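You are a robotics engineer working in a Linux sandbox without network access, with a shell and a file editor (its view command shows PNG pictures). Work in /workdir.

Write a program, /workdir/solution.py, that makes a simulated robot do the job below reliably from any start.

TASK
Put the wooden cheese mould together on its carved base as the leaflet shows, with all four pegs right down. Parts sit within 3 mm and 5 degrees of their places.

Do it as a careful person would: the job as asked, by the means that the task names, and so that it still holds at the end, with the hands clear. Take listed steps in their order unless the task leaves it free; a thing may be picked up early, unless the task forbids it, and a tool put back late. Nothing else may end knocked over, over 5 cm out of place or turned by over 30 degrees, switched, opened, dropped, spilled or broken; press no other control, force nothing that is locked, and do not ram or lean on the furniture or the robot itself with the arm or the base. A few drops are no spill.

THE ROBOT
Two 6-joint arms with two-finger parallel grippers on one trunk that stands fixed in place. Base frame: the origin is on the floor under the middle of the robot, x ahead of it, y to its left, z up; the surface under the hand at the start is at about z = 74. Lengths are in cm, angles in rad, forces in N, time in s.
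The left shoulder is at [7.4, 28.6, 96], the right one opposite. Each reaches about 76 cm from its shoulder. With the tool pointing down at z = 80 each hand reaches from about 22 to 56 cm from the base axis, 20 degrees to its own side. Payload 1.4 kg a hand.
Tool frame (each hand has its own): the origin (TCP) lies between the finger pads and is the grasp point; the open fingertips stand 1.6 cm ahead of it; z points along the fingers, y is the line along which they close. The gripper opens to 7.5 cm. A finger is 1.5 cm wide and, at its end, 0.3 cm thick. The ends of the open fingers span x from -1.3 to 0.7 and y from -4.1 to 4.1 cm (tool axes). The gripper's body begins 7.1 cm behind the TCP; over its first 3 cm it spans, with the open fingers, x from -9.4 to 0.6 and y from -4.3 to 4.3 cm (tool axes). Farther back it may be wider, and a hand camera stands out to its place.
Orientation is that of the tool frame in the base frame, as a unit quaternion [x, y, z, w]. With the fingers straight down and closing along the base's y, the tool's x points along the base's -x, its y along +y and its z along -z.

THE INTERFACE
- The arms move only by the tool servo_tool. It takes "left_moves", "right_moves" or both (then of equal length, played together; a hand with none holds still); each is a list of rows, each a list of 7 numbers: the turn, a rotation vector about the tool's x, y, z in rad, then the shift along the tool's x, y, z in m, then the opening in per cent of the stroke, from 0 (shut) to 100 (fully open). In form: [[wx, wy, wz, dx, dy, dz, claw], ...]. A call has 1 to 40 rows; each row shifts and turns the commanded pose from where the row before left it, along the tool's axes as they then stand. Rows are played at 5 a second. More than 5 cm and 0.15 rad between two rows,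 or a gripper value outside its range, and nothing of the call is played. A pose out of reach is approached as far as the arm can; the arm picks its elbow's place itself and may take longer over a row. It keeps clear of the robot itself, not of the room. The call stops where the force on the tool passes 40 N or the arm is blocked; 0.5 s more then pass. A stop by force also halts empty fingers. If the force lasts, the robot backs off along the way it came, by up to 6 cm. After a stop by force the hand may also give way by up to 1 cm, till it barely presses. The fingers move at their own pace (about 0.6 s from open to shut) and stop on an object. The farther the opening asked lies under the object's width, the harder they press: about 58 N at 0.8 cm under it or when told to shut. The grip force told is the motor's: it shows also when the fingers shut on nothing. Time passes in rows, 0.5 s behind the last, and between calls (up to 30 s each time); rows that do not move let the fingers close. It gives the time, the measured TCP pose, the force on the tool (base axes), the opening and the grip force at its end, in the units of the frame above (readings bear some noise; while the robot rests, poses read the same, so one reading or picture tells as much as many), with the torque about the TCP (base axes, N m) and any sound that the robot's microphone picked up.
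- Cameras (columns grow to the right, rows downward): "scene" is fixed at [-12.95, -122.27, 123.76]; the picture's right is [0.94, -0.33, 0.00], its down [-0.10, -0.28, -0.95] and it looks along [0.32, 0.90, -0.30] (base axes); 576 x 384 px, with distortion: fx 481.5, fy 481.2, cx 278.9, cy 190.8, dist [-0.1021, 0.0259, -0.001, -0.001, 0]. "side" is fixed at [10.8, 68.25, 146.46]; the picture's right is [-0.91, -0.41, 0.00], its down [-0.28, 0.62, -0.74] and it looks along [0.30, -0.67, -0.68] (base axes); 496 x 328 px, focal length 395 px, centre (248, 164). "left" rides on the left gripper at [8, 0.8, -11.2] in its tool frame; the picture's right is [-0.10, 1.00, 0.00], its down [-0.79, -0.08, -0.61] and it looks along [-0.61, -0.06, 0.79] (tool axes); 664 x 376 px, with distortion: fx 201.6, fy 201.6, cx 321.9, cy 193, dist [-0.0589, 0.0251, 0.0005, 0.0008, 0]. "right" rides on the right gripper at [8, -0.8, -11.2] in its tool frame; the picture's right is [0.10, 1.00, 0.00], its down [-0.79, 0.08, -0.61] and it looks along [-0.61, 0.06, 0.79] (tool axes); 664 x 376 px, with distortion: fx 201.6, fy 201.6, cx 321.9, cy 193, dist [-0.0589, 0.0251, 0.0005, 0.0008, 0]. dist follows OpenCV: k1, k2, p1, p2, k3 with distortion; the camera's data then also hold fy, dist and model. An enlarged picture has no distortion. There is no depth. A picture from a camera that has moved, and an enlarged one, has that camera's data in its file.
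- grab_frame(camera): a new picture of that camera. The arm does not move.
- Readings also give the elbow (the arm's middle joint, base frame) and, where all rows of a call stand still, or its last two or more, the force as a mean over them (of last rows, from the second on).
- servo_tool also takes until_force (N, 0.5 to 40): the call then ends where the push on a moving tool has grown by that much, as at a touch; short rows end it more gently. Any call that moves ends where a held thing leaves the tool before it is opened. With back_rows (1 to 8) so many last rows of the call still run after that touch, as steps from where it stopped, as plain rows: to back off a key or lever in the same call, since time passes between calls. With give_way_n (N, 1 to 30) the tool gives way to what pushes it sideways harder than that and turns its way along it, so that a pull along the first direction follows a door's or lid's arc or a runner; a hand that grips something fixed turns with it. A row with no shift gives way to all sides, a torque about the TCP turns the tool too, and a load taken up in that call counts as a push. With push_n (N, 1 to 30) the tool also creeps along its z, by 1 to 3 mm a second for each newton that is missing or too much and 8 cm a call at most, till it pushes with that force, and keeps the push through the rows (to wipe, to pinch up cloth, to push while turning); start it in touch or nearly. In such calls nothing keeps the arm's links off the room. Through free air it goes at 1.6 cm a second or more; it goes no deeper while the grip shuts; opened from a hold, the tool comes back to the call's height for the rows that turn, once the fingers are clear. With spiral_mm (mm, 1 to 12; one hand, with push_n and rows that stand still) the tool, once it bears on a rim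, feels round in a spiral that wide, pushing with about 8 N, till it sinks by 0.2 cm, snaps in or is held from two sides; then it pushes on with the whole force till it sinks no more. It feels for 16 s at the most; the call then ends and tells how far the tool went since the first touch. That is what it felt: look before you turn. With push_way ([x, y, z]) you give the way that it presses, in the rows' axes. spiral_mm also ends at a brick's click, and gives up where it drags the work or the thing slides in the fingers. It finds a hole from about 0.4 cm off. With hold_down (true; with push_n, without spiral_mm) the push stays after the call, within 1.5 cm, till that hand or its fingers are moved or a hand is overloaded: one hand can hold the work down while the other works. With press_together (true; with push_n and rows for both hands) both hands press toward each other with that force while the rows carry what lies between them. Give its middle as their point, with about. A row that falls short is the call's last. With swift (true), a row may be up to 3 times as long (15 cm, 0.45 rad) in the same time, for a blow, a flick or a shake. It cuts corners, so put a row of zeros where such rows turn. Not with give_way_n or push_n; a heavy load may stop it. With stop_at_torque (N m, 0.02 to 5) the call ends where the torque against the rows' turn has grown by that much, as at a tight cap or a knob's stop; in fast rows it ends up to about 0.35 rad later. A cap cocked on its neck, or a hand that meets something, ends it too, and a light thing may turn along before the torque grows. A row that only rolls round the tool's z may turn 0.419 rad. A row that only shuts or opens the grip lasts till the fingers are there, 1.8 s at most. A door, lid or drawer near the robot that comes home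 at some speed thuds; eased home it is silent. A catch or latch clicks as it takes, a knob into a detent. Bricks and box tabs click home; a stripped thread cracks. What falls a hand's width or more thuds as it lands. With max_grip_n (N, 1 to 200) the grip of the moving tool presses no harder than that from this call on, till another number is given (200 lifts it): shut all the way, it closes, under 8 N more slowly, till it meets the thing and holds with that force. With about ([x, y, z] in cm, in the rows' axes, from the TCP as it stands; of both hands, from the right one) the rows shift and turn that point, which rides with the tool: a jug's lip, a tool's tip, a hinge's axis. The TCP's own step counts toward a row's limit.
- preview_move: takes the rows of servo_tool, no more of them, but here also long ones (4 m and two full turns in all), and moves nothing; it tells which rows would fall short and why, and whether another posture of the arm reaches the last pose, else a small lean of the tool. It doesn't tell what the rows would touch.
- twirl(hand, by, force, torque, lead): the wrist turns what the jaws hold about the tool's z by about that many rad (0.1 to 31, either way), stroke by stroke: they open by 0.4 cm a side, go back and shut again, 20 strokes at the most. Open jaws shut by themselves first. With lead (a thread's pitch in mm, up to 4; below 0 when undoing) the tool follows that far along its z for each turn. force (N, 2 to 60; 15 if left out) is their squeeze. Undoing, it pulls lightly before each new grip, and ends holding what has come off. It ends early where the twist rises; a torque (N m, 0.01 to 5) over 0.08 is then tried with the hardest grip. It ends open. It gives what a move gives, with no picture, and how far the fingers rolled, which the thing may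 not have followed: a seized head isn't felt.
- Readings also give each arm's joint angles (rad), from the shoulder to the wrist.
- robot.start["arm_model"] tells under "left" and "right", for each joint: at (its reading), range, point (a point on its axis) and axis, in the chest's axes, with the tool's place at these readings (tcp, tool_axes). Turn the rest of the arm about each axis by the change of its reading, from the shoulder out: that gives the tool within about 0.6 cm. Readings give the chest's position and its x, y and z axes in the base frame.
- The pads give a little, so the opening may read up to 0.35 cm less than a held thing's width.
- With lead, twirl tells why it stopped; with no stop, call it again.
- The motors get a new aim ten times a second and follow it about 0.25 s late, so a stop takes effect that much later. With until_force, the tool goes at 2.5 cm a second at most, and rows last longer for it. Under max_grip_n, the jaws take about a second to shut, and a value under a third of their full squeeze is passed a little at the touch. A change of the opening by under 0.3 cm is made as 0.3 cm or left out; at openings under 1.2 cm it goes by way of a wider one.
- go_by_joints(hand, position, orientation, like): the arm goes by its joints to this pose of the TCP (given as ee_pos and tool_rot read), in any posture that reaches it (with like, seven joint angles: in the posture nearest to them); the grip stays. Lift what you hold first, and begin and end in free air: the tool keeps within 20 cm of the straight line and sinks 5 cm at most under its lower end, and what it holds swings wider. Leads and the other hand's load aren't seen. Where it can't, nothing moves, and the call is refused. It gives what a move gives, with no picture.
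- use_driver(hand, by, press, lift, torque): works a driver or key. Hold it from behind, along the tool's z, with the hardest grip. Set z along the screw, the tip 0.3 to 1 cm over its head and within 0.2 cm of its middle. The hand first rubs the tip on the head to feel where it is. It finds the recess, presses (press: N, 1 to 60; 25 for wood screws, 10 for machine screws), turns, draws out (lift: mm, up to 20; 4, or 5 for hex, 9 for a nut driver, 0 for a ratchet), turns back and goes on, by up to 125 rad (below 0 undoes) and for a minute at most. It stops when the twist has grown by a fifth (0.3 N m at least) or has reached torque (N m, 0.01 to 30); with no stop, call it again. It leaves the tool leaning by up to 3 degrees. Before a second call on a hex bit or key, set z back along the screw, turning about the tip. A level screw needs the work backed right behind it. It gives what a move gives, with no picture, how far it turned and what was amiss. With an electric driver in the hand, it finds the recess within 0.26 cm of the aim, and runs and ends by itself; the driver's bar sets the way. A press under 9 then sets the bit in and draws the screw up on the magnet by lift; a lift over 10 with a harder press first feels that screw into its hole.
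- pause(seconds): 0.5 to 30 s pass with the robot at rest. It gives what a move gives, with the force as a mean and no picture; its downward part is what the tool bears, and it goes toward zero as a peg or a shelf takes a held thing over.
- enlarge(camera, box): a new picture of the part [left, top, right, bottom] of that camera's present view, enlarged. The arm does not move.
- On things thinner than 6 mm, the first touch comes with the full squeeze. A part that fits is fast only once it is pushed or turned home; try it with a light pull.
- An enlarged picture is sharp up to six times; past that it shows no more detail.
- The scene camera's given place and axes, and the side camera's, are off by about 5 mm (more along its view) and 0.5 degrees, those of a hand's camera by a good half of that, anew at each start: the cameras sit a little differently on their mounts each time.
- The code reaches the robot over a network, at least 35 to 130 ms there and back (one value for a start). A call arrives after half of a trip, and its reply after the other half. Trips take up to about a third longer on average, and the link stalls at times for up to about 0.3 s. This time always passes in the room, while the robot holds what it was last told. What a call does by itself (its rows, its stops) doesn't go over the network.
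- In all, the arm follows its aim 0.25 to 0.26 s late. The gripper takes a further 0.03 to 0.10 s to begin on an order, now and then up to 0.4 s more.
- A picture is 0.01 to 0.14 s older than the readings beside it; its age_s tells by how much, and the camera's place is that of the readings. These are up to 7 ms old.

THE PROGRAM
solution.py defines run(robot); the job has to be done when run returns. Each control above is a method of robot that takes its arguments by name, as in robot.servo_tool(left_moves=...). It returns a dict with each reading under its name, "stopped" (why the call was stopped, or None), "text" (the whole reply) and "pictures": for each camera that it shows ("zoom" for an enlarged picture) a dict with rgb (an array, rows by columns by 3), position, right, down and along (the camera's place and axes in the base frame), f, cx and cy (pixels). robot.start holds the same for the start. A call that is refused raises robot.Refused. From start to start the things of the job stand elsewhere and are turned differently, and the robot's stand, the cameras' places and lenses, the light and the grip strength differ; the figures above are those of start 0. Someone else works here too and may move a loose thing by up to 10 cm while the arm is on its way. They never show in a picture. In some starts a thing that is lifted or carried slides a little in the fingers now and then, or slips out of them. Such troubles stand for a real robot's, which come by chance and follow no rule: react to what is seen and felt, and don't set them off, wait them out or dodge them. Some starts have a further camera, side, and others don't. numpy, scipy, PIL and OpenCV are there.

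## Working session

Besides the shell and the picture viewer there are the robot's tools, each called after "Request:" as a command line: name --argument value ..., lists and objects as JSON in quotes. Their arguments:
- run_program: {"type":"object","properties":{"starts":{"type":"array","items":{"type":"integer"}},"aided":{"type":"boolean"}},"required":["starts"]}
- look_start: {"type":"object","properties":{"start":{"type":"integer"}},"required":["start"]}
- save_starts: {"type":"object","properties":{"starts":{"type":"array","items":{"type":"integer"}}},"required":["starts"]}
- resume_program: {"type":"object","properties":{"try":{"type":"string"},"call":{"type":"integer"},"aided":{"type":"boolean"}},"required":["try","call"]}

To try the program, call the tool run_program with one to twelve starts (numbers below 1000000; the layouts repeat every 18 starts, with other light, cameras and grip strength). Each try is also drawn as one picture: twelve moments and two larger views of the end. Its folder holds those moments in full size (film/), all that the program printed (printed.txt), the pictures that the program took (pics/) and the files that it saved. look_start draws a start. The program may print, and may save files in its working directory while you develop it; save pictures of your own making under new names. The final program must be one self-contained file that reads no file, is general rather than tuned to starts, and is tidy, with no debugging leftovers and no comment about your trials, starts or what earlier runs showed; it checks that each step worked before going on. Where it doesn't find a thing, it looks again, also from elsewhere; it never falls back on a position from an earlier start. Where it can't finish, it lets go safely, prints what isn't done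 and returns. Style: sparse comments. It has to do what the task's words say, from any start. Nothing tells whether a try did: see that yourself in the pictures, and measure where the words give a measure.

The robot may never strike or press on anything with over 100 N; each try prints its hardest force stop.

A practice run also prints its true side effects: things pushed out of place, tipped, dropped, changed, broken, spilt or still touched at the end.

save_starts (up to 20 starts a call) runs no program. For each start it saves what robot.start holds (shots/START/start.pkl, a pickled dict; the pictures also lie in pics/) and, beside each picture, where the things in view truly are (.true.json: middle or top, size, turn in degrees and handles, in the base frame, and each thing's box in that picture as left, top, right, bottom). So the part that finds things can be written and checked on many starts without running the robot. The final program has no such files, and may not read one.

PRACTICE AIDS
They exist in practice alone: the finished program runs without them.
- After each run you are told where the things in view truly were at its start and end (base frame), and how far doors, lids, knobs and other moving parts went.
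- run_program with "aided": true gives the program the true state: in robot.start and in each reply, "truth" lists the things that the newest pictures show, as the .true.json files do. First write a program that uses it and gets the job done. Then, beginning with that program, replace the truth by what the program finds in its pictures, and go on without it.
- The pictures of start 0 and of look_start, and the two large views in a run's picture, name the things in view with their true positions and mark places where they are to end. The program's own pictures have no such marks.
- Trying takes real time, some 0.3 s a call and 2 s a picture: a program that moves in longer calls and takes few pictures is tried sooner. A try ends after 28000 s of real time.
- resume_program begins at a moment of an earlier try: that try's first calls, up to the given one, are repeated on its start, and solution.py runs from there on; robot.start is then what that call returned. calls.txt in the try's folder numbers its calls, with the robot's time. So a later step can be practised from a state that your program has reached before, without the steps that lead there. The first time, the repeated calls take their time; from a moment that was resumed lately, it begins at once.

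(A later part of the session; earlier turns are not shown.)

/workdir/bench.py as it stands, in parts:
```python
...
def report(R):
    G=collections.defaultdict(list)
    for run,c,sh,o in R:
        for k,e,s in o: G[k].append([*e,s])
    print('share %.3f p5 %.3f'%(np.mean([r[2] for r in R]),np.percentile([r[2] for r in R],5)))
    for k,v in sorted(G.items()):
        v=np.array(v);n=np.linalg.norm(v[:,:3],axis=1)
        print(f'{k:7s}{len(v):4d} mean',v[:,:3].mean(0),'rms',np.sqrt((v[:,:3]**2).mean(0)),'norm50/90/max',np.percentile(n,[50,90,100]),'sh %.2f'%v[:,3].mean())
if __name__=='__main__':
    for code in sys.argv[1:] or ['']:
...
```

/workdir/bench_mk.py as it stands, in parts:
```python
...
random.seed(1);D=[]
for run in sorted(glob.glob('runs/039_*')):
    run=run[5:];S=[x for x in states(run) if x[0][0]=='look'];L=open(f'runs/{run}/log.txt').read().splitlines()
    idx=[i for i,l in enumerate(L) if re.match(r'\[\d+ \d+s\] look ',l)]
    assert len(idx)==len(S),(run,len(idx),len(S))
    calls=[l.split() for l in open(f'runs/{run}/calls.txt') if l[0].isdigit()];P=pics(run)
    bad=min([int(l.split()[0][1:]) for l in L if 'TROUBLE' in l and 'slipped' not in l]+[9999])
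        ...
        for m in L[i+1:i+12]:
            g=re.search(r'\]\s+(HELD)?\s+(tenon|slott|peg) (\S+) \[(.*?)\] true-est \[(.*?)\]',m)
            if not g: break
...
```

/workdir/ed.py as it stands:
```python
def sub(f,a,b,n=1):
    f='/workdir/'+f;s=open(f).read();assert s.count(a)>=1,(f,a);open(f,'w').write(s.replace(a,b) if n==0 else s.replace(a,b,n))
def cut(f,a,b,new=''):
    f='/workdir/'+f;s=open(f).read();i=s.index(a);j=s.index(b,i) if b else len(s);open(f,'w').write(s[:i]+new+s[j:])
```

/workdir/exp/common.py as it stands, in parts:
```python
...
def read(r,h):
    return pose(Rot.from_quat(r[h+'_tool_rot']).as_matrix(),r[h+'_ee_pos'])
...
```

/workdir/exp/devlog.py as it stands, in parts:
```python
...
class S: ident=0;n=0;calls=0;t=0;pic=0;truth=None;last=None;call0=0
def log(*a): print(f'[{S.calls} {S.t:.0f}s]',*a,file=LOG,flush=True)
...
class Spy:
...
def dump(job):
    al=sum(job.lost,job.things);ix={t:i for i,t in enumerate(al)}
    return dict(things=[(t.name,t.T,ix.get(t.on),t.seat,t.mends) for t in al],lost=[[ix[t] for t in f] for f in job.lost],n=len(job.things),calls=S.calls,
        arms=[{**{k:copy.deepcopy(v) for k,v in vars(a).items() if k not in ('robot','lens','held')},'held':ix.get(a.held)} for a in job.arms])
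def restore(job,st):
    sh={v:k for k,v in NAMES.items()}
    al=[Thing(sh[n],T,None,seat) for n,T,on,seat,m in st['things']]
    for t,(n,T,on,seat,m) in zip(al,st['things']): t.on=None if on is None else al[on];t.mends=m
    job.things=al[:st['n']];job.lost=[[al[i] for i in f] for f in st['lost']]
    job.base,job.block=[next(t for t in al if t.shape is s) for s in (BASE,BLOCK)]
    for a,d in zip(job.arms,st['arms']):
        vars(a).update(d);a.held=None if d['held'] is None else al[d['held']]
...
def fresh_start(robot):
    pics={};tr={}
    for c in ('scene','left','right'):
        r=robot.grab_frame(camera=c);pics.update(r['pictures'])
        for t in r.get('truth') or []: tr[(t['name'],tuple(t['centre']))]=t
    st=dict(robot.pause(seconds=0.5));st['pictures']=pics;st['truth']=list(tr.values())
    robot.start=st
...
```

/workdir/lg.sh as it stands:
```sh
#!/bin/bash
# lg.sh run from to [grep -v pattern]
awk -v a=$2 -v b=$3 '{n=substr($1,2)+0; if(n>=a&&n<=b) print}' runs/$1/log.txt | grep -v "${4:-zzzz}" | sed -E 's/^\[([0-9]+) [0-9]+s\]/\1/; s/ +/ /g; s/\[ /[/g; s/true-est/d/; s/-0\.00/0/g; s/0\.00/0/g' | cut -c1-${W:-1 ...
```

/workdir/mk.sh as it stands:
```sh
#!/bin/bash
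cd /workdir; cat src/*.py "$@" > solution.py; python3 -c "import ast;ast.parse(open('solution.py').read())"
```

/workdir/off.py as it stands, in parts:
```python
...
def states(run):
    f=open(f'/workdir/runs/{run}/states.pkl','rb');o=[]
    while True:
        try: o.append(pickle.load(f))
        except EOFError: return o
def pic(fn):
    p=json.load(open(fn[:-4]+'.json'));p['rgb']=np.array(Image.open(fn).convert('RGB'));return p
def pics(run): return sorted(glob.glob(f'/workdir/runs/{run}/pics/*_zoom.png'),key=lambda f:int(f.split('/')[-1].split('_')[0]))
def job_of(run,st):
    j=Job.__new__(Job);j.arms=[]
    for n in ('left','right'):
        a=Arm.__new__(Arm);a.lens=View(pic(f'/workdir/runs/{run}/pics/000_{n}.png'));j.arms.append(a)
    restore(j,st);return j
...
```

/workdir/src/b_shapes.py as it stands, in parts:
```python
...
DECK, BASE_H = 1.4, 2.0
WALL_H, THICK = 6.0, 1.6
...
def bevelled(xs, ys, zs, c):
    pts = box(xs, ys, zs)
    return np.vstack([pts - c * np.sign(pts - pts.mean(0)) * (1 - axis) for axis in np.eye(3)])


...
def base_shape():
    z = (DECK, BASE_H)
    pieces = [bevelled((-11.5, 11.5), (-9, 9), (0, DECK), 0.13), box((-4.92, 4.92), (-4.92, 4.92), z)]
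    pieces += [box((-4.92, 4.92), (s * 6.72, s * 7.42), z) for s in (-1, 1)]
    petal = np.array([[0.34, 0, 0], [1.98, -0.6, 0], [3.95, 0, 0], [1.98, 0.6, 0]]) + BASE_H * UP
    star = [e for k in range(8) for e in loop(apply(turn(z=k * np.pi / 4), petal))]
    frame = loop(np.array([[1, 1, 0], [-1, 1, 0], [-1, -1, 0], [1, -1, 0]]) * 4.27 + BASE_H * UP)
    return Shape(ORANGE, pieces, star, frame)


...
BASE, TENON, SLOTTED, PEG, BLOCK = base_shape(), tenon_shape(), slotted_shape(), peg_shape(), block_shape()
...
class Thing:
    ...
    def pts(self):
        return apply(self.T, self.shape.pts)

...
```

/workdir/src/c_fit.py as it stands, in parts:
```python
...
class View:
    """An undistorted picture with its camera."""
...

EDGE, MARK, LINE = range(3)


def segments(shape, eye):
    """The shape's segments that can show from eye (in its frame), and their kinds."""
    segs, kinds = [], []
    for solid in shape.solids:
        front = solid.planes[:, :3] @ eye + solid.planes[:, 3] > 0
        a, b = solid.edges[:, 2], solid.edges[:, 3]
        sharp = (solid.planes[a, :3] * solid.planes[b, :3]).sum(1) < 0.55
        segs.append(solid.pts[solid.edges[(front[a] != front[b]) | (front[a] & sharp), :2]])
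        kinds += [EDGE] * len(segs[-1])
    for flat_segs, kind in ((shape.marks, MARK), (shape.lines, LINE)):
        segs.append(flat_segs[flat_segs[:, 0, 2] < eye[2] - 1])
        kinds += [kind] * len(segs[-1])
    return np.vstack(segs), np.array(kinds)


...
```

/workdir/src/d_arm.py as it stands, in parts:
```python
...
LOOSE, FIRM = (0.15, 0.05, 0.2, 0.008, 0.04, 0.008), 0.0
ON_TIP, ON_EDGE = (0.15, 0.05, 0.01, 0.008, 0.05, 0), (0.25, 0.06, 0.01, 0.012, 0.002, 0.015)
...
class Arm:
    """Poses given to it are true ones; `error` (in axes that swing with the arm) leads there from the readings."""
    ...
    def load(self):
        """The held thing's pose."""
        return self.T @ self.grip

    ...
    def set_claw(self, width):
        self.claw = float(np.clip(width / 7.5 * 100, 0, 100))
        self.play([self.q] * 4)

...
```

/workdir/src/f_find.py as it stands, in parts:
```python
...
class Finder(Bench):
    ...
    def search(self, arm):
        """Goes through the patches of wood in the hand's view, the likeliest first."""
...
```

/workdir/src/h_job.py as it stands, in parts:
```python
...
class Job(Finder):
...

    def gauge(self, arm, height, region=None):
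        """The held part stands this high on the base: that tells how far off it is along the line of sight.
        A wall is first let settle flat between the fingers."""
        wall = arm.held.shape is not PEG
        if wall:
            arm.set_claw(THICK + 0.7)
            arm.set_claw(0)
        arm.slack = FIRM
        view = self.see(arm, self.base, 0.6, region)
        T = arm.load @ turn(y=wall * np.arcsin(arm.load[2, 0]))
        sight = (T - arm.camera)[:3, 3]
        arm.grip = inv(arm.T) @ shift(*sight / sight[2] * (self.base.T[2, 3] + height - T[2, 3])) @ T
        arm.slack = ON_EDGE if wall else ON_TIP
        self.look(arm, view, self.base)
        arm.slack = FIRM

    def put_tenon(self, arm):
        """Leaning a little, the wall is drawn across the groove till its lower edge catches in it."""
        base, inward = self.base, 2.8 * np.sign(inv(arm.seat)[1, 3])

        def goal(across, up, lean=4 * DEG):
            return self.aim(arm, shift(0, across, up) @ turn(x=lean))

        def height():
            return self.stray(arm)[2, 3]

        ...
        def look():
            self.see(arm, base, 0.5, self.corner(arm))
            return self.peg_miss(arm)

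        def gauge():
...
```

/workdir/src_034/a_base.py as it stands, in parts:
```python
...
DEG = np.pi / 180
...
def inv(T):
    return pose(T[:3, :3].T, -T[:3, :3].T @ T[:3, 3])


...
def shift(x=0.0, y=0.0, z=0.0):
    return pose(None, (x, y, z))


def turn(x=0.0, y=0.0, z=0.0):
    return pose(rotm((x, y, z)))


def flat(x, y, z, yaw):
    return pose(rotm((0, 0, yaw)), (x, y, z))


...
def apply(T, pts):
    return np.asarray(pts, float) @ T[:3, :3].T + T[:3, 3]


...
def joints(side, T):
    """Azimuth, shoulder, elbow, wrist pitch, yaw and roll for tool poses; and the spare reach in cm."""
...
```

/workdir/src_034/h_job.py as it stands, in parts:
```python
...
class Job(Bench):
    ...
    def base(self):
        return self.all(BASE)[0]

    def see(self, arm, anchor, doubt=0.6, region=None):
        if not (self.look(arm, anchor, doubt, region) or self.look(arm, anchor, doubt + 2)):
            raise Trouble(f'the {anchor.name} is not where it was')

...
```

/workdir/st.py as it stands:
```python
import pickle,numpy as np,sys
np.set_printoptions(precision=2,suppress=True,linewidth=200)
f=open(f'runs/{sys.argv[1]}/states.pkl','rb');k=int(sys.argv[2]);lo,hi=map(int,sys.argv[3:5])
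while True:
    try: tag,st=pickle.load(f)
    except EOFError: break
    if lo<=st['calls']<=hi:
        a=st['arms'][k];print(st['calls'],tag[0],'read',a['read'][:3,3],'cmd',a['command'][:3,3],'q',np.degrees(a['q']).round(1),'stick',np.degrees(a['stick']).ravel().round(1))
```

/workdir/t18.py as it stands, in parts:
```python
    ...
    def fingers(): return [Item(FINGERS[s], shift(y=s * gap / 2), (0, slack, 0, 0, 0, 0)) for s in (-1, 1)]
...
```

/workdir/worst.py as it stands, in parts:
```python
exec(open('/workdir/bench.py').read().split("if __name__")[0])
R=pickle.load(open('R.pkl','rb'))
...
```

View /workdir/v/m.jpg

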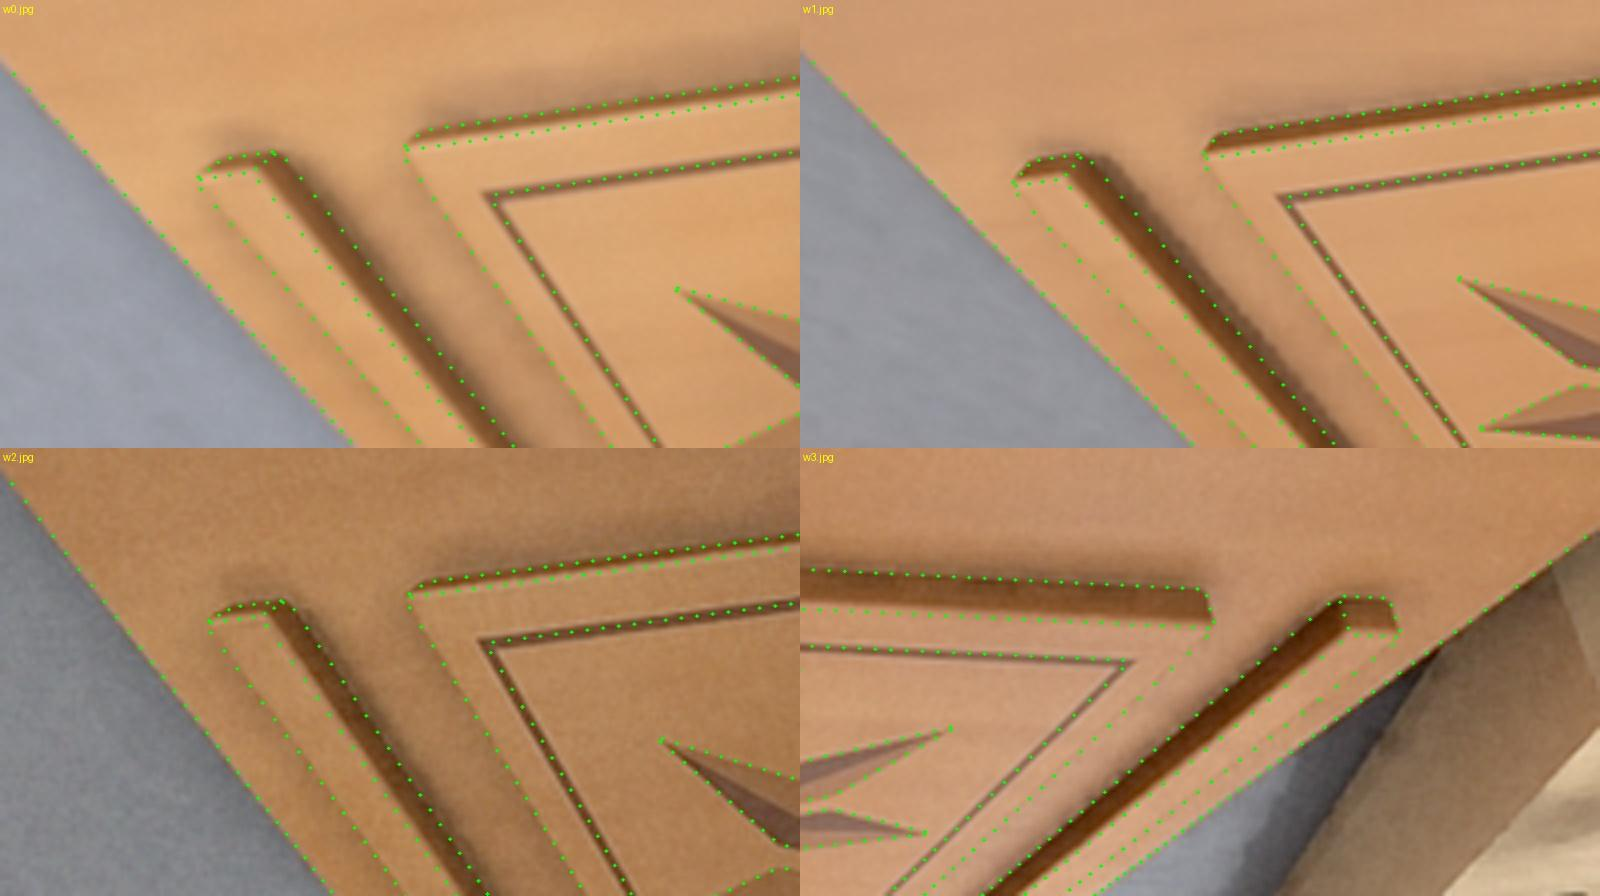

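```bash
cd /workdir && cat > /tmp/p3.py <<'EOF'
import sys; sys.path.insert(0,'/workdir')
from ed import *
cut('src/b_shapes.py','''    z = (DECK, BASE_H)
''','    petal =','''    pieces = [bevelled((-11.5, 11.5), (-9, 9), (0, DECK), 0.13)]
    pieces += [bevelled((-4.92, 4.92), ys, (1, BASE_H), 0.07).clip((-9, -9, DECK)) for ys in ((-4.92, 4.92), (6.72, 7.42), (-6.72, -7.42))]
''')
cut('src/c_fit.py','        front = solid.planes','        kinds += [EDGE]','''        height = solid.planes[:, :3] @ eye + solid.planes[:, 3]
        a, b = solid.edges[:, 2], solid.edges[:, 3]
        sharp = (solid.planes[a, :3] * solid.planes[b, :3]).sum(1) < 0.55
        crease = sharp & (np.minimum(height[a], height[b]) > GRAZE * np.linalg.norm(eye - solid.pts.mean(0)))
        segs.append(solid.pts[solid.edges[(height[a] * height[b] < 0) | crease, :2]])
''')
sub('src/c_fit.py','EDGE, MARK, LINE = range(3)\n','EDGE, MARK, LINE = range(3)\nGRAZE = 0.1\n')
EOF
python3 /tmp/p3.py; export OMP_NUM_THREADS=1 OPENBLAS_NUM_THREADS=1; python3 bench.py 'GRAZE=0.0' 'GRAZE=0.12'
```

```text
== GRAZE=0.0
share 0.912 p5 0.835
 peg     71 mean [-0.06  0.03  0.07] rms [0.13 0.09 0.12] norm50/90/max [0.12 0.35 0.56] sh 0.96
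 slott  218 mean [0.01 0.01 0.03] rms [0.09 0.07 0.06] norm50/90/max [0.08 0.16 0.64] sh 0.94
 tenon  383 mean [0.01 0.01 0.04] rms [0.10 0.05 0.07] norm50/90/max [0.09 0.17 0.80] sh 0.92
Hpeg     88 mean [-0.00  0.01  0.04] rms [0.10 0.07 0.13] norm50/90/max [0.14 0.25 0.54] sh 0.95
Hslott   87 mean [-0.01 -0.06 -0.21] rms [0.09 0.20 0.38] norm50/90/max [0.19 0.86 1.18] sh 0.95
Htenon   60 mean [0.03 0.01 0.02] rms [0.06 0.06 0.08] norm50/90/max [0.10 0.15 0.43] sh 0.98
Ipeg     44 mean [-0.05  0.03  0.10] rms [0.11 0.09 0.14] norm50/90/max [0.18 0.28 0.43] sh 0.97
Islott   61 mean [-0.01  0.01  0.01] rms [0.06 0.07 0.02] norm50/90/max [0.07 0.15 0.18] sh 0.93
Itenon   80 mean [-0.01  0.00  0.02] rms [0.08 0.04 0.03] norm50/90/max [0.07 0.13 0.27] sh 0.92
== GRAZE=0.12
share 0.912 p5 0.837
 peg     71 mean [-0.06  0.03  0.07] rms [0.13 0.09 0.12] norm50/90/max [0.12 0.34 0.56] sh 0.96
 slott  218 mean [0.01 0.01 0.03] rms [0.09 0.07 0.06] norm50/90/max [0.08 0.15 0.64] sh 0.94
 tenon  383 mean [0.01 0.01 0.04] rms [0.10 0.05 0.07] norm50/90/max [0.09 0.17 0.80] sh 0.92
Hpeg     88 mean [-0.00  0.01  0.04] rms [0.10 0.07 0.13] norm50/90/max [0.14 0.25 0.53] sh 0.95
Hslott   87 mean [-0.00 -0.05 -0.16] rms [0.09 0.18 0.33] norm50/90/max [0.17 0.82 0.96] sh 0.96
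Htenon   60 mean [0.03 0.01 0.04] rms [0.06 0.06 0.07] norm50/90/max [0.10 0.15 0.23] sh 0.98
Ipeg     44 mean [-0.05  0.03  0.10] rms [0.11 0.09 0.14] norm50/90/max [0.18 0.28 0.43] sh 0.97
Islott   61 mean [-0.01  0.01  0.01] rms [0.06 0.07 0.02] norm50/90/max [0.07 0.15 0.18] sh 0.93
Itenon   80 mean [-0.01  0.00  0.02] rms [0.08 0.04 0.03] norm50/90/max [0.07 0.13 0.27] sh 0.92
```

```bash
cd /workdir && cat > /tmp/p4.py <<'EOF'
import sys; sys.path.insert(0,'/workdir')
from ed import *
sub('src/c_fit.py','GRAZE = 0.1\n','')
sub('src/c_fit.py','> GRAZE *','> 0.12 *')
cut('src/h_job.py','    def gauge(self','    def put_tenon','''    def gauge(self, arm, height, region=None):
        """The held part stands this high on the base: that tells how far off it is along the line of sight.
        A wall is first let settle flat between the fingers."""
        part = arm.held
        wall = part.shape is not PEG
        if wall:
            arm.set_claw(THICK + 0.7)
            arm.set_claw(0)
        arm.slack = FIRM
        view = self.see(arm, self.base, 0.6, region)
        grip, share = arm.grip, part.share
        foot = shift(wall * part.shape.solids[0].pts[:, 0].max() * np.sign((inv(arm.load) @ arm.camera)[0, 3]))
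        T = arm.load @ foot @ turn(y=wall * np.arcsin(arm.load[2, 0]))
        sight = (T - arm.camera)[:3, 3]
        arm.grip = inv(arm.T) @ shift(*sight / sight[2] * (self.base.T[2, 3] + height - T[2, 3])) @ T @ inv(foot)
        arm.slack = ON_EDGE if wall else ON_TIP
        self.look(arm, view, self.base)
        arm.slack = FIRM
        if part.share < share - (0.25 if wall else 0.12):
            arm.grip = grip

''')
EOF
python3 /tmp/p4.py; cat > gbench.py <<'EOF'
exec(open('/workdir/bench.py').read().split("if __name__")[0])
import re
G=[]
for run in sorted(glob.glob('runs/039_*')):
    run=run[5:];A=states(run);L=open(f'runs/{run}/log.txt').read().splitlines()
    calls=[l.split() for l in open(f'runs/{run}/calls.txt') if l[0].isdigit()];P=pics(run)
    bad=min([int(l.split()[0][1:]) for l in L if 'TROUBLE' in l and 'slipped' not in l]+[9999])
    for i,(tag,st) in enumerate(A):
        if tag[0]=='gauge' and A[i+1][0][0]=='look' and st['calls']<bad:
            tag,st=A[i+1];c=st['calls']
            m=[l for l in L if l.startswith(f'[{c} ') and 'HELD' in l][0]
            g=re.search(r'(tenon|slott|peg) (\S+) \[(.*?)\] true-est \[(.*?)\]',m)
            v=np.array(g[3].split(),float);T=flat(*v[:3],v[5]*DEG)@turn(*(v[3:5]*DEG))
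            G.append((run,c,tag,st,P[sum(1 for l in calls[:c] if l[-1]=='enlarge')-1],apply(T,(0,0,3.5 if g[1]=='peg' else 3))+np.array(g[4].split(),float)))
def gone(d):
    run,c,tag,st,fn,true=d;j=job_of(run,st);arm=j.arms[tag[1]=='right'];view=View(pic(fn))
    arm.set_claw=lambda w:None;j.close_up=lambda *a:view;s=arm.held.shape
    try: j.gauge(arm,{PEG:DECK+WALL_H,TENON:BASE_H,SLOTTED:DECK}[s])
    except Trouble as t: print(run,c,t)
    return run,c,0,[(arm.held.name[:5],true-apply(inv(j.base.T)@arm.load,(0,0,s.pts[:,2].max()/2)),arm.held.share)]
for code in sys.argv[1:] or ['']:
    exec(code)
    with mp.Pool(2) as p: R=p.map(gone,G,4)
    print('==',code);report(R)
    print(' '.join(f'{r[0][-2:]}/{r[1]}{r[3][0][0][0]}{r[3][0][1]}' for r in R if np.linalg.norm(r[3][0][1])>.22))
EOF
export OMP_NUM_THREADS=1 OPENBLAS_NUM_THREADS=1; python3 gbench.py '' 'o=SLIPS.pop(LOOSE);LOOSE=(0.15,0.025,0.2,0.005,0.04,0.005);SLIPS[LOOSE]=o;ON_EDGE=(0.25,0.03,0.01,0.008,0.002,0.01)'
```

```text
== 
share 0.000 p5 0.000
peg      38 mean [0.04 0.01 0.01] rms [0.07 0.06 0.01] norm50/90/max [0.08 0.13 0.19] sh 0.98
slott    32 mean [0.00 0.01 0.01] rms [0.07 0.08 0.02] norm50/90/max [0.08 0.14 0.32] sh 0.94
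tenon    25 mean [0.03 0.02 0.00] rms [0.05 0.06 0.00] norm50/90/max [0.06 0.12 0.16] sh 0.98
43/217s[-0.06 -0.30  0.08]
== o=SLIPS.pop(LOOSE);LOOSE=(0.15,0.025,0.2,0.005,0.04,0.005);SLIPS[LOOSE]=o;ON_EDGE=(0.25,0.03,0.01,0.008,0.002,0.01)
share 0.000 p5 0.000
peg      38 mean [0.04 0.01 0.01] rms [0.07 0.06 0.01] norm50/90/max [0.08 0.13 0.19] sh 0.98
slott    32 mean [-0.01  0.02  0.01] rms [0.07 0.08 0.02] norm50/90/max [0.08 0.15 0.29] sh 0.92
tenon    25 mean [0.03 0.02 0.00] rms [0.05 0.06 0.00] norm50/90/max [0.06 0.13 0.16] sh 0.98
43/217s[-0.06 -0.27  0.08]
```

```bash
cd /workdir && W=150 ./lg.sh 039_start46 530 600 '\]        *\(tenon\|peg\|slott\)' | grep -v "look right" | sed 's/grip.*//'; python3 st.py 039_start46 1 550 565 | cut -c1-170
```

```text
530 HELD peg 0.99 [-3.93 6.11 7.40 -1.12 -1.58 -0.77] d [0.01 -0.05 0] 
530 HELD peg 0.99 [-3.93 6.11 7.39 -1.18 -1.53 -0.78] d [0.01 -0.06 0.01] 
531 sink -1.51 [-0.04 -0.07 0.83] F [2.2, 1.8, 0.5]
532 slide miss [0.55 0.47 0.84] [0.89 -1.15 0.06] F [-1.3, -0.2, -1.2]
535 settle False 3 [0.43 0.35 0.67] [0.05 0.07 0]
536 slide miss [0.18 0.15 0.19] [0.06 -0.11 0] F [1.5, 1.6, 1.0]
537 HELD peg 0.96 [-7.70 5.98 6.07 -0.02 -0.25 -0.04] d [0.07 -0.05 0.03] 
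542 settle False 5 [0.17 0.08 0.12] [-1.88 1.38 -0.08]
543 HELD peg 0.93 [-7.25 6.02 5.34 -0.63 -2.32 0] d [0.12 0 0.06] 
548 settle False 5 [0.20 0.09 0.11] [-3.12 3.21 -0.90]
549 HELD peg 0.92 [-7.31 6.01 5.39 -2.05 -3.99 0.89] d [0.07 -0.04 0.12] 
554 settle False 5 [0.03 0.04 -0.13] [-4.01 4.57 -1.74]
555 HELD peg 0.84 [-7.27 5.98 5.56 -3.38 -5.37 1.80] d [-0.01 -0.02 0.16] 
560 settle False 5 [0.15 0.15 -0.38] [-4.66 5.41 -2.45]
561 sink 1.18 [-0.31 -0.17 -0.64] F [0.7, 0.5, 5.1]
562 press 4 moved [-0.08 -0.13 -0.17] F [1.2, 0.7, 9.2]
563 press 7 moved [-0.05 -0.06 -0.07] F [1.4, 0.8, 12.9]
565 HELD peg 0.91 [-7.82 6.29 5.31 -3.41 -5.20 2.76] d [-0.02 0.01 0.11] 
565 >> caught
566 sink -1.00 [-0.01 0.05 0.96] F [1.3, 0.4, -0.2]
568 HELD peg 0.99 [-7.78 6.24 6.27 -4.20 -5.88 2.97] d [0.02 -0.08 -0.05] 
573 settle False 5 [0.05 0.08 -0.27] [-4.61 6.50 -3.94]
574 HELD peg 0.99 [-7.46 5.86 5.87 -4.82 -6.35 4.31] d [0.06 -0.03 -0.04] 
579 settle False 5 [0.23 0.15 0.04] [-4.87 6.85 -1.22]
580 HELD peg 0.98 [-7.69 6.01 5.42 -5.09 -6.66 1.48] d [0 0 0.02] 
585 settle False 5 [-0.11 -0.11 -0.45] [-5.61 7.99 -1.74]
586 HELD peg 0.99 [-7.32 5.79 5.99 -5.87 -7.74 2.11] d [0.09 -0.01 -0.04] 
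591 settle False 5 [0.21 0.09 -0.16] [-5.46 7.54 -0.97]
592 sink 0.96 [-0.10 -0.09 -0.29] F [0.0, 0.3, 3.5]
593 press 4 moved [-0.08 -0.03 -0.10] F [1.6, 0.0, 10.3]
594 press 7 moved [-0.01 -0.01 -0.05] F [0.2, 0.2, 12.7]
596 HELD peg 0.97 [-7.64 6.10 5.39 -6.05 -8.02 1.44] d [0.01 -0.05 -0.04] 
596 >> caught
597 sink -1.00 [-0.03 0.01 0.70] F [1.7, 1.2, 0.4]
599 sink -0.79 [-0.11 -0.07 0.38] F [0.8, 0.9, -0.4]
600 sink -2.49 [0.15 0.10 1.92] F [2.3, 1.1, 1.7]
555 look read [43.07 -7.49 86.53] cmd [43.17 -7.42 86.73] q [32.9 37.1 80.6 52.2  5.5 40. ] stick [0.7 1.7 2.1 0.3 1.  1.2 1.1 2.4 1.2 1.  1.  0.9]
565 look read [42.56 -7.98 86.14] cmd [42.47 -8.   85.96] q [32.7 35.4 84.3 49.8  5.6 40.9] stick [0.7 1.4 2.1 0.3 1.  1.2 1.1 2.4 1.2 1.  1.  0.8]
565 caught read [42.56 -7.98 86.14] cmd [42.47 -8.   85.96] q [32.7 35.4 84.3 49.8  5.6 40.9] stick [0.7 1.4 2.1 0.3 1.  1.2 1.1 2.4 1.2 1.  1.  0.8]
```

```bash
cd /workdir && ls exp; python3 - <<'EOF'
import pickle,glob,numpy as np
np.set_printoptions(precision=1,suppress=True,linewidth=200,floatmode='fixed')
for run in sorted(glob.glob('runs/039_*')):
    f=open(run+'/states.pkl','rb');S=[]
    while True:
        try: S.append(pickle.load(f))
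        except EOFError: break
    L=open(run+'/log.txt').read()
    for k in (0,1):
        st=np.degrees(np.median([s['arms'][k]['stick'] for t,s in S[len(S)//3:]],axis=0));print(run[-2:],k,st[0],st[1],*(('settle ok/fail',L.count('settle True'),L.count('settle False')) if k else ()))
    if run.endswith('46'): print([(t[0],s['calls']) for t,s in S if 495<s['calls']<535])
EOF
```

```text
common.py
devlog.py
e1.py
e10.py
e11.py
e12.py
e13.py
e14.py
e15.py
e16.py
e17.py
e2.py
e3.py
e4.py
e5.py
e6.py
e7.py
e8.py
e9.py
old_job.txt
36 0 [1.0 2.4 1.3 1.0 0.8 0.8] [0.7 1.7 1.2 0.8 1.0 1.1]
36 1 [0.7 1.6 1.2 0.8 0.8 0.8] [0.8 2.0 1.2 0.8 0.9 1.1] settle ok/fail 40 23
37 0 [0.8 2.4 1.2 0.8 1.0 1.0] [0.7 1.5 1.3 0.9 1.2 1.1]
37 1 [0.8 2.1 1.0 0.9 1.0 0.8] [0.7 1.7 1.0 0.9 1.1 1.0] settle ok/fail 35 16
38 0 [0.7 2.8 1.2 1.2 1.4 0.8] [0.7 2.0 1.2 1.0 0.7 0.8]
38 1 [0.7 2.8 1.4 1.3 0.9 1.0] [0.8 1.7 1.4 0.3 1.1 1.0] settle ok/fail 32 13
39 0 [0.7 2.5 1.3 1.4 1.2 1.0] [0.7 1.5 1.2 0.7 0.8 0.8]
39 1 [0.7 3.0 1.2 0.9 0.7 1.0] [0.7 1.6 1.3 1.2 0.9 0.9] settle ok/fail 18 9
40 0 [0.6 2.1 1.3 1.2 1.1 0.8] [0.7 1.7 1.2 0.8 0.7 0.8]
40 1 [0.8 2.2 0.5 1.0 1.4 1.0] [1.0 2.4 1.3 1.4 1.1 1.1] settle ok/fail 30 39
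41 0 [0.7 2.0 1.2 1.1 1.4 0.8] [0.7 2.3 1.2 0.7 0.8 0.8]
41 1 [0.7 2.4 1.2 1.0 0.8 0.9] [0.7 1.3 1.0 0.7 1.1 0.8] settle ok/fail 9 5
42 0 [0.8 2.1 1.2 0.8 1.0 0.8] [0.7 1.6 1.2 0.7 0.9 0.8]
42 1 [0.8 2.5 1.2 1.0 0.9 1.0] [1.0 1.6 1.2 0.8 1.0 0.7] settle ok/fail 25 8
43 0 [0.8 1.9 1.2 0.7 1.0 0.9] [0.7 1.7 1.0 0.7 1.2 1.0]
43 1 [1.1 2.0 1.4 0.7 0.8 0.8] [0.6 3.0 1.2 0.9 1.2 1.2] settle ok/fail 46 76
44 0 [0.8 1.7 1.2 1.2 0.7 1.0] [0.8 1.5 1.2 0.7 0.9 0.8]
44 1 [0.7 2.6 1.2 1.1 0.9 0.8] [0.7 1.3 1.2 0.7 1.2 0.8] settle ok/fail 26 4
45 0 [0.8 2.7 1.2 1.1 0.9 0.8] [0.7 1.8 1.2 0.8 0.9 0.9]
45 1 [0.7 2.5 1.2 1.3 0.9 0.9] [0.6 1.5 1.2 0.7 0.9 0.9] settle ok/fail 28 16
46 0 [0.8 2.1 1.2 1.0 0.8 0.7] [0.7 2.2 1.2 0.9 0.8 0.8]
46 1 [0.7 1.4 2.1 0.3 1.1 1.0] [1.1 2.4 1.2 0.8 0.9 0.8] settle ok/fail 32 52
[('let_go', 496), ('inspect', 498), ('look', 500), ('look', 500), ('move', 500), ('look', 503), ('look', 505), ('put_peg', 514), ('look', 516), ('look', 518), ('gauge', 529), ('look', 530), ('look', 530)]
47 0 [0.7 1.5 1.3 0.6 1.0 1.0] [0.6 1.7 1.2 0.9 0.7 1.0]
47 1 [0.7 2.9 1.2 1.1 1.0 0.8] [0.7 1.5 1.2 0.9 1.0 0.9] settle ok/fail 32 9
```

```bash
cd /workdir && cat exp/e17.py | head -30; cat >> exp/devlog.py <<'EOF'
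PLAYS=open('plays.pkl','wb')
_play=Arm.play
def play(self,qs):
    q0,c0,st=self.q.copy(),joints(self.side,self.command)[0],self.stick.copy()
    fr=[f.name for f in traceback.extract_stack()[-9:-1] if f.name!='g']
    try: _play(self,qs)
    finally: pickle.dump((S.calls,self.name,fr,q0,c0,np.array(qs),self.q.copy(),st,S.reply[self.name+'_force'],self.held and self.held.name),PLAYS);PLAYS.flush()
Arm.play=play
def resumed(robot,blob):
    spy=Spy(robot);fresh_start(spy);job=Job(spy);restore(job,pickle.loads(base64.b64decode(blob)));return job
EOF
cat > mkres.py <<'EOF'
# mkres.py run call tag 'code'
import pickle,sys,base64,os
f=open(f'runs/{sys.argv[1]}/states.pkl','rb')
while True:
    tag,st=pickle.load(f)
    if st['calls']==int(sys.argv[2]) and tag[0]==sys.argv[3]: break
open('exp/res.py','w').write('BLOB=%r\ndef run(robot):\n    job=resumed(robot,BLOB)\n'%base64.b64encode(pickle.dumps(st)).decode()+''.join('    '+l+'\n' for l in sys.argv[4].split('\n')))
os.system('./mk.sh exp/devlog.py exp/res.py')
EOF
python3 mkres.py 039_start46 514 put_peg 'arm=job.arms[1]
n=[0]
def stop(self,*a):
    if S.calls>75: raise Trouble("enough")
wrapm(Job,"caught",None,stop)
with contextlib.suppress(Trouble): job.put_peg(arm)
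print(S.calls)'; sed -n '512,516p' runs/039_start46/calls.txt
```

```text
def run(robot):
    job=Job(Spy(robot));from_truth(job,robot.start['truth'])
    f=Arm.play
    def play(self,qs,**o):
        f(self,qs,**o)
        if 'reach' in S.reply['text']:
            log([k for k in S.reply],[l for l in S.reply['text'].splitlines() if 'reach' in l])
            for q in qs: T=tool_pose(1,q);log(q/DEG,T[:3,3],'%.1f %.1f'%(clearance(T,3.2,[ROBOT]),leeway(1,T)))
            raise Trouble('x')
    Arm.play=play
    for a in job.arms: job.calibrate(a)
    try: job.build()
    except Trouble as e: pass
512 798.0 s servo_tool
513 799.3 s servo_tool
514 802.0 s servo_tool
515 810.2 s servo_tool
516 810.2 s enlarge
```

Request:
resume_program --try "039_start46" --call 514 --aided true

```text
start 46: the program ran to its end; ended at 909 s after 87 calls; force stops 0; side effects: mould peg is still touched; mould peg does not stay where it was left; picture: runs/040_start46/film.png
truly, at the start (base frame, cm): carved mould base middle [58.5, -2.3, 75.0], turned -111.0 degrees; tenon wall middle [41.7, 24.9, 77.0], turned -100.0 degrees; slotted wall middle [49.1, 35.7, 77.0], turned 162.0 degrees; tenon wall middle [42.7, -26.8, 77.0], turned 47.0 degrees; slotted wall middle [59.5, -29.0, 77.0], turned 29.0 degrees; mould peg middle [34.7, 9.6, 78.0], turned -86.0 degrees; mould peg middle [34.9, 5.6, 78.0], turned -86.0 degrees; mould peg middle [35.2, 1.6, 78.0], turned -86.0 degrees; mould peg middle [35.5, -2.4, 78.0], turned -86.0 degrees; peg block middle [35.1, 3.6, 75.6], turned -86.0 degrees
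truly, at the end (base frame, cm): carved mould base middle [51.4, -2.2, 75.0], turned -109.0 degrees; tenon wall middle [45.8, -0.5, 78.6], turned 71.0 degrees; slotted wall middle [53.3, 3.3, 78.6], turned 71.0 degrees; tenon wall middle [56.8, -4.2, 78.4], turned 71.0 degrees; slotted wall middle [49.4, -7.9, 78.4], turned 71.0 degrees; mould peg middle [54.5, -11.0, 79.8], turned -5.0 degrees; mould peg middle [42.5, -8.0, 82.9], turned 42.0 degrees; mould peg middle [59.2, 2.5, 79.9], turned -34.0 degrees; mould peg middle [48.2, 6.2, 80.3], turned -140.0 degrees; peg block middle [34.8, 3.3, 75.6], turned -85.0 degrees; leaflet middle [84.2, 4.1, 87.3], turned -89.0 degrees
87
```

```bash
cd /workdir && cat > pl.py <<'EOF'
import pickle,sys,numpy as np
np.set_printoptions(precision=2,suppress=True,linewidth=220,floatmode='fixed')
def plays(run):
    f=open(f'/workdir/runs/{run}/plays.pkl','rb');o=[]
    while True:
        try: o.append(pickle.load(f))
        except EOFError: return o
if __name__=='__main__':
    for c,name,fr,q0,c0,qs,q1,st,F,held in plays(sys.argv[1]):
        if int(sys.argv[2])<=c<=int(sys.argv[3]):
            d=np.degrees
            print(c,fr[-1][:5],'lead',d(qs[0]-q0)[:4] if fr[-1]!='follow' else d(qs[-2]-qs[-1])[:4],'end',d(qs[-1]-q0)[:4],'got',d(q1-q0)[:4],'F',np.array(F).round(0)[2])
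EOF
python3 pl.py 040_start46 5 62; W=120 ./lg.sh 040_start46 5 62 '\]        *\(tenon\|peg\|slott\)' | grep -E "HELD|settle" | sed 's/ d .*//'
```

```text
5 follo lead [-0.53 -1.01  0.86 -0.24] end [-11.55  12.19 -38.92  23.20] got [-11.55  11.50 -35.61  21.89] F 0.0
7 follo lead [ 0.61  1.80  0.86 -0.24] end [ 0.25  0.98  1.10 -4.39] got [ 0.09  0.07  3.41 -5.26] F 0.0
9 nudge lead [ 0.00  2.78  0.00 -1.59] end [ 0.00  0.38  0.00 -1.27] got [-0.16 -0.05  1.84 -2.37] F 0.0
10 nudge lead [ 1.40  0.00 -2.73  0.00] end [ 0.27  0.00 -0.66  0.00] got [ 0.34 -0.08  0.35 -0.60] F 1.0
11 nudge lead [ 0.00 -1.82  0.00 -0.47] end [ 0.00 -0.46  0.00 -0.15] got [ 0.02 -0.79  1.92 -1.06] F 1.0
12 nudge lead [ 0.00 -1.93  0.00 -0.69] end [ 0.00 -0.68  0.00 -0.37] got [ 0.05 -0.96  1.85 -1.32] F 1.0
13 nudge lead [ 0.00 -1.62 -2.63  0.00] end [ 0.00 -0.43 -0.56  0.00] got [-0.06 -0.41  0.72 -0.76] F 2.0
14 nudge lead [ 0.00 -1.99  0.00 -0.48] end [ 0.00 -0.73  0.00 -0.16] got [ 0.01 -0.67  1.23 -0.77] F 3.0
15 nudge lead [ 0.00  0.00 -3.40  1.48] end [ 0.00  0.00 -1.33  0.68] got [ 0.04 -0.10  0.17 -0.14] F 2.0
16 nudge lead [ 0.00  0.00 -3.39  1.56] end [ 0.00  0.00 -1.32  0.68] got [-0.00 -0.01  0.04 -0.07] F 2.0
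17 sink lead [0.00 2.58 0.00 0.00] end [0.00 0.48 0.00 0.00] got [-0.04 -0.30  0.62 -0.43] F 5.0
18 press lead [ 0.03  0.85 -0.00  0.07] end [-0.00  1.05  1.86 -1.01] got [ 0.10 -0.82  1.66 -1.24] F 7.0
19 relax lead [-0.06  1.13  0.12  0.13] end [0.00 0.00 0.00 0.00] got [-0.04 -0.40  0.49 -0.40] F 4.0
21 sink lead [ 0.00 -1.38  0.00  0.00] end [ 0.00 -1.88  0.00  0.00] got [-0.01 -1.96  1.32 -0.79] F 0.0
22 follo lead [-0.53 -1.03  0.86  0.72] end [-2.94 -3.20  5.63  1.21] got [-3.07 -3.29  7.40  0.50] F -0.0
23 nudge lead [ 0.00 -1.93  0.00 -0.90] end [ 0.00 -0.55  0.00 -0.58] got [-0.00 -1.17  1.42 -1.28] F -0.0
24 nudge lead [ 0.00  0.00 -2.63  0.00] end [ 0.00  0.00 -0.56  0.00] got [ 0.07 -0.08  0.66 -0.61] F -0.0
25 nudge lead [ 0.00  0.00 -2.70  0.00] end [ 0.00  0.00 -0.63  0.00] got [-0.06  0.01  0.12 -0.34] F 0.0
26 follo lead [ 0.31  1.94 -0.37 -0.24] end [ 0.12  1.90 -0.15 -1.45] got [ 0.02  1.52  1.57 -2.18] F 1.0
28 nudge lead [ 0.00  0.00 -2.43 -1.34] end [ 0.00  0.00 -0.36 -1.02] got [-0.05 -0.01  0.70 -1.59] F 1.0
29 nudge lead [ 0.00 -1.64  0.00 -0.83] end [ 0.00 -0.50  0.00 -0.51] got [-0.01 -0.69  1.13 -0.98] F -0.0
30 nudge lead [ 0.00 -1.59  0.00 -0.79] end [ 0.00 -0.48  0.00 -0.47] got [ 0.00 -0.58  0.98 -0.91] F 1.0
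31 nudge lead [ 0.00 -1.59  0.00 -0.72] end [ 0.00 -0.48  0.00 -0.40] got [-0.02 -0.52  0.90 -1.00] F 0.0
32 nudge lead [ 0.00 -1.63  0.00 -0.53] end [ 0.00 -0.48  0.00 -0.21] got [ 0.08 -0.37  0.91 -0.80] F 1.0
34 nudge lead [ 0.00 -1.86  0.00 -0.47] end [ 0.00 -0.60  0.00 -0.15] got [ 0.04 -0.72  1.29 -1.07] F 1.0
35 nudge lead [ 0.00 -1.91  0.00 -0.45] end [ 0.00 -0.63  0.00 -0.13] got [ 0.03 -0.75  1.19 -0.95] F -0.0
36 nudge lead [ 0.00 -1.88  0.00 -0.47] end [ 0.00 -0.59  0.00 -0.15] got [ 0.04 -0.50  0.94 -0.79] F 1.0
37 nudge lead [ 0.00 -2.04  0.00 -0.48] end [ 0.00 -0.63  0.00 -0.16] got [ 0.06 -0.77  1.17 -0.90] F 0.0
38 nudge lead [ 0.00 -1.99  0.00 -0.49] end [ 0.00 -0.56  0.00 -0.17] got [-0.01 -0.47  0.86 -0.76] F 0.0
40 nudge lead [ 0.00 -2.15  0.00  0.00] end [ 0.00 -0.61  0.00  0.00] got [-0.08 -0.50  0.85 -0.67] F 1.0
41 nudge lead [ 0.00 -2.28  0.00 -0.43] end [ 0.00 -0.61  0.00 -0.11] got [-0.09 -0.70  0.69 -0.60] F 0.0
42 nudge lead [ 0.00 -3.31  0.00 -0.73] end [ 0.00 -0.47  0.00 -0.16] got [ 0.07 -0.62  0.56 -0.45] F 0.0
43 nudge lead [ 0.00 -2.72  0.00 -0.80] end [ 0.00 -0.17  0.00 -0.20] got [ 0.03 -0.20  0.42 -0.39] F 0.0
44 nudge lead [ 0.00 -1.79  0.00 -0.42] end [ 0.00 -0.18  0.00 -0.10] got [-0.04 -0.09  0.60 -0.45] F -1.0
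46 nudge lead [ 0.00 -2.12  0.00 -0.41] end [ 0.00 -0.44  0.00 -0.09] got [-0.07 -0.71  0.57 -0.49] F 0.0
47 nudge lead [ 0.00 -2.69  0.00 -0.70] end [ 0.00 -0.18  0.00 -0.14] got [-0.01 -0.70  0.72 -0.49] F 1.0
48 nudge lead [ 0.00  0.00  0.00 -0.87] end [ 0.00  0.00  0.00 -0.24] got [-0.07  0.04  0.42 -0.41] F -0.0
49 nudge lead [ 0.00  0.00 -2.37  0.00] end [ 0.00  0.00 -0.30  0.00] got [-0.02 -0.07  0.48 -0.39] F 0.0
50 nudge lead [ 0.00  0.00 -3.87  0.00] end [ 0.00  0.00 -0.48  0.00] got [ 0.02 -0.03  0.34 -0.29] F 0.0
51 sink lead [0.00 2.58 0.00 0.00] end [0.00 1.09 0.00 0.00] got [ 0.07  0.07  0.29 -0.14] F 5.0
52 press lead [-0.06  1.28  0.24  0.04] end [-0.00  2.05  1.84 -0.26] got [-0.02 -0.21  0.70 -0.46] F 9.0
53 press lead [0.02 2.44 1.45 0.18] end [0.00 2.96 2.40 0.12] got [ 0.00 -0.56  1.13 -0.99] F 12.0
54 relax lead [-0.00  2.11  0.76  0.66] end [0.00 0.00 0.00 0.00] got [-0.04 -0.34  0.05 -0.21] F 4.0
56 sink lead [ 0.00 -1.34  0.00  0.00] end [ 0.00 -1.41  0.00  0.00] got [ 0.04 -1.29  0.46 -0.19] F 0.0
58 sink lead [ 0.00 -1.34  0.00  0.00] end [ 0.00 -1.07  0.00  0.00] got [-0.03 -1.30  0.76 -0.15] F 0.0
60 nudge lead [ 0.00  4.29 -3.27  0.00] end [ 0.00  1.71 -1.20  0.00] got [-0.06  2.33 -0.92 -0.20] F -0.0
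61 nudge lead [ 0.00 -1.54 -2.47  0.00] end [ 0.00 -0.20 -0.40  0.00] got [ 0.06 -0.41  0.09 -0.30] F 0.0
62 nudge lead [ 0.00  0.00 -3.56  0.00] end [ 0.00  0.00 -0.28  0.00] got [ 0.00 -0.03  0.18 -0.21] F -0.0
6 HELD peg 0.98 [-5.32 6.31 10.28 0.84 2.16 1.15]
8 HELD peg 0.98 [-4.31 5.90 8.64 0.10 0.82 -0.21]
16 settle False 8 [0.16 0.11 -0.07] [-0.58 1.18 -0.05]
20 HELD peg 0.99 [-3.84 6.07 7.41 -1.41 -1.56 0.06]
20 HELD peg 0.99 [-3.90 6.05 7.45 -1.30 -1.58 0.19]
25 settle False 3 [0.30 0.22 0.55] [-0.36 0.14 -0.12]
27 HELD peg 0.98 [-7.96 6.12 5.79 0.28 0.41 0.12]
32 settle False 5 [0.19 0.10 0.15] [-1.82 1.59 -0.10]
33 HELD peg 0.84 [-7.28 5.95 5.35 -0.91 -2.19 0.16]
38 settle False 5 [0.17 0.12 0.14] [-2.87 3.67 -2.23]
39 HELD peg 0.93 [-7.34 5.89 5.34 -2.64 -3.88 1.94]
44 settle False 5 [0.09 0.11 -0.03] [-3.80 4.99 -2.37]
45 HELD peg 0.82 [-7.33 5.92 5.49 -3.79 -5.25 2.63]
50 settle False 5 [0.21 0.12 0.02] [-4.67 5.88 -1.98]
55 HELD peg 0.91 [-7.61 6.11 5.41 -4.70 -6.40 2.40]
59 HELD peg 0.99 [-7.51 6.12 6.72 -5.58 -7.76 2.48]
```

```bash
cd /workdir && python3 mkres.py 039_start46 514 put_peg 'arm=job.arms[1]
T=arm.read
arm.rejoin();log("REJOIN",offset(T,arm.read),S.reply["text"][:400])
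arm.stick=job.arms[0].stick.copy()
def stop(self,*a):
    if S.calls>75: raise Trouble("enough")
wrapm(Job,"caught",None,stop)
with contextlib.suppress(Trouble): job.put(arm)
print(S.calls)'; W=110 ./lg.sh 039_start46 1 400 '\]        *\(tenon\|peg\|slott\)' | grep -E "MOVE|MEND|DRAW|slide miss|look" | awk '/look/{arm=$3;next} /slide/{if(arm=="right")print;next} {print}' | sed 's/F .*//' | awk 'NR%2==1 || /MOVE|MEND|DRAW/' | head -48
```

```text
39 DRAW [-7.50 -2.00 0 0 0 0] -1 [-0.30 7.07 2.78 0 155.00 0]
46 slide miss [0.13 0.21 -0.18] [0.18 -0.14 0.23] 
50 slide miss [-0.41 -0.09 0.16] [-0.30 0.95 -0.20] 
54 MOVE tenon wall [42.81 -26.74] seat [0 -5.82] risk 1.3 right skew 0 hold [-1.85 0 4.91] tilt 30 yaw 70
61 slide miss [0.40 0.06 0.28] [-0.33 -0.66 0.11] 
71 slide miss [0.35 0.18 0.28] [0.38 -0.64 -0.28] 
88 slide miss [0.25 -0.01 -0.45] [-0.12 0.05 -0.12] 
92 slide miss [-0.02 0.02 0.05] [-0.09 -0.07 -0.10] 
100 MOVE tenon wall [41.59 24.69] seat [0 5.82] risk 0.4 left skew 0 hold [0.12 0 4.99] tilt -10 yaw 71
140 MOVE slotted wall [59.46 -28.74] seat [-5.80 0] risk 1.3 right skew 0 hold [-1.85 0 4.91] tilt 30 yaw -19
144 slide miss [0.21 0.01 0.18] [-0.30 -0.16 -0.11] 
149 slide miss [0.81 0.09 1.70] [0.26 -1.93 -0.03] 
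177 slide miss [0.21 0.03 -0.04] [-0.15 0.07 -0.46] 
181 slide miss [-0.08 -0.28 0.05] [-0.75 0.55 -0.07] 
187 slide miss [0.32 0.24 0.51] [0.26 -0.43 0.05] 
190 MEND slotted wall [-5.80 0] 1.05
194 slide miss [0.22 0.08 -0.24] [-0.24 0.29 -0.18] 
201 slide miss [0.21 0.01 0.01] [-0.70 0.27 -0.60] 
207 slide miss [0.13 -0.06 0.04] [-0.52 0.12 0.05] 
213 slide miss [-0.29 -1.95 -0.07] [-3.91 1.77 -0.89] 
221 MOVE slotted wall [48.57 35.70] seat [5.80 0] risk 0.5 left skew 0 hold [-1.74 0 4.96] tilt 20 yaw -18
267 MEND slotted wall [-5.80 0] 1.33
271 slide miss [0.20 0.26 0.12] [0.27 -0.20 -0.22] 
282 slide miss [0.24 -0.05 0.03] [-0.76 0.18 -0.58] 
288 slide miss [0.15 -0.06 0.03] [-0.66 0.04 -0.33] 
295 slide miss [0.30 0.26 0.60] [0.28 -0.52 0.10] 
298 MOVE peg [36.13 1.05] seat [7.20 -5.82] risk 3.2 left skew 0 hold [-0.40 0 6.92] tilt 35 yaw -33
346 MOVE peg [34.00 8.90] seat [-7.20 -5.82] risk 0.8 right skew 0 hold [-0.30 0 6.98] tilt 25 yaw 57
354 slide miss [0.25 0.25 0.12] [0.04 -0.07 -0.21] 
363 slide miss [0.40 0.43 0.93] [0.69 -1.07 -0.09] 
383 slide miss [0.38 0.35 -0.01] [0.16 -0.35 0.18] 
```

Request:
resume_program --try "039_start46" --call 514 --aided true

```text
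start 46: the program ran to its end; ended at 876 s after 63 calls; force stops 0; side effects: none; picture: runs/041_start46/film.png
truly, at the start (base frame, cm): carved mould base middle [58.5, -2.3, 75.0], turned -111.0 degrees; tenon wall middle [41.7, 24.9, 77.0], turned -100.0 degrees; slotted wall middle [49.1, 35.7, 77.0], turned 162.0 degrees; tenon wall middle [42.7, -26.8, 77.0], turned 47.0 degrees; slotted wall middle [59.5, -29.0, 77.0], turned 29.0 degrees; mould peg middle [34.7, 9.6, 78.0], turned -86.0 degrees; mould peg middle [34.9, 5.6, 78.0], turned -86.0 degrees; mould peg middle [35.2, 1.6, 78.0], turned -86.0 degrees; mould peg middle [35.5, -2.4, 78.0], turned -86.0 degrees; peg block middle [35.1, 3.6, 75.6], turned -86.0 degrees
truly, at the end (base frame, cm): carved mould base middle [51.4, -2.2, 75.0], turned -109.0 degrees; tenon wall middle [45.9, -0.5, 78.4], turned 71.0 degrees; slotted wall middle [53.3, 3.3, 78.4], turned 71.0 degrees; tenon wall middle [56.8, -4.3, 78.4], turned 71.0 degrees; slotted wall middle [49.5, -8.0, 78.4], turned 71.0 degrees; mould peg middle [54.5, -11.1, 79.8], turned -5.0 degrees; mould peg middle [43.5, -7.3, 79.8], turned 39.0 degrees; mould peg middle [59.1, 2.5, 79.8], turned -34.0 degrees; mould peg middle [48.2, 6.3, 79.8], turned -140.0 degrees; peg block middle [34.8, 3.3, 75.6], turned -85.0 degrees; leaflet middle [84.2, 4.1, 87.3], turned -89.0 degrees
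63
```

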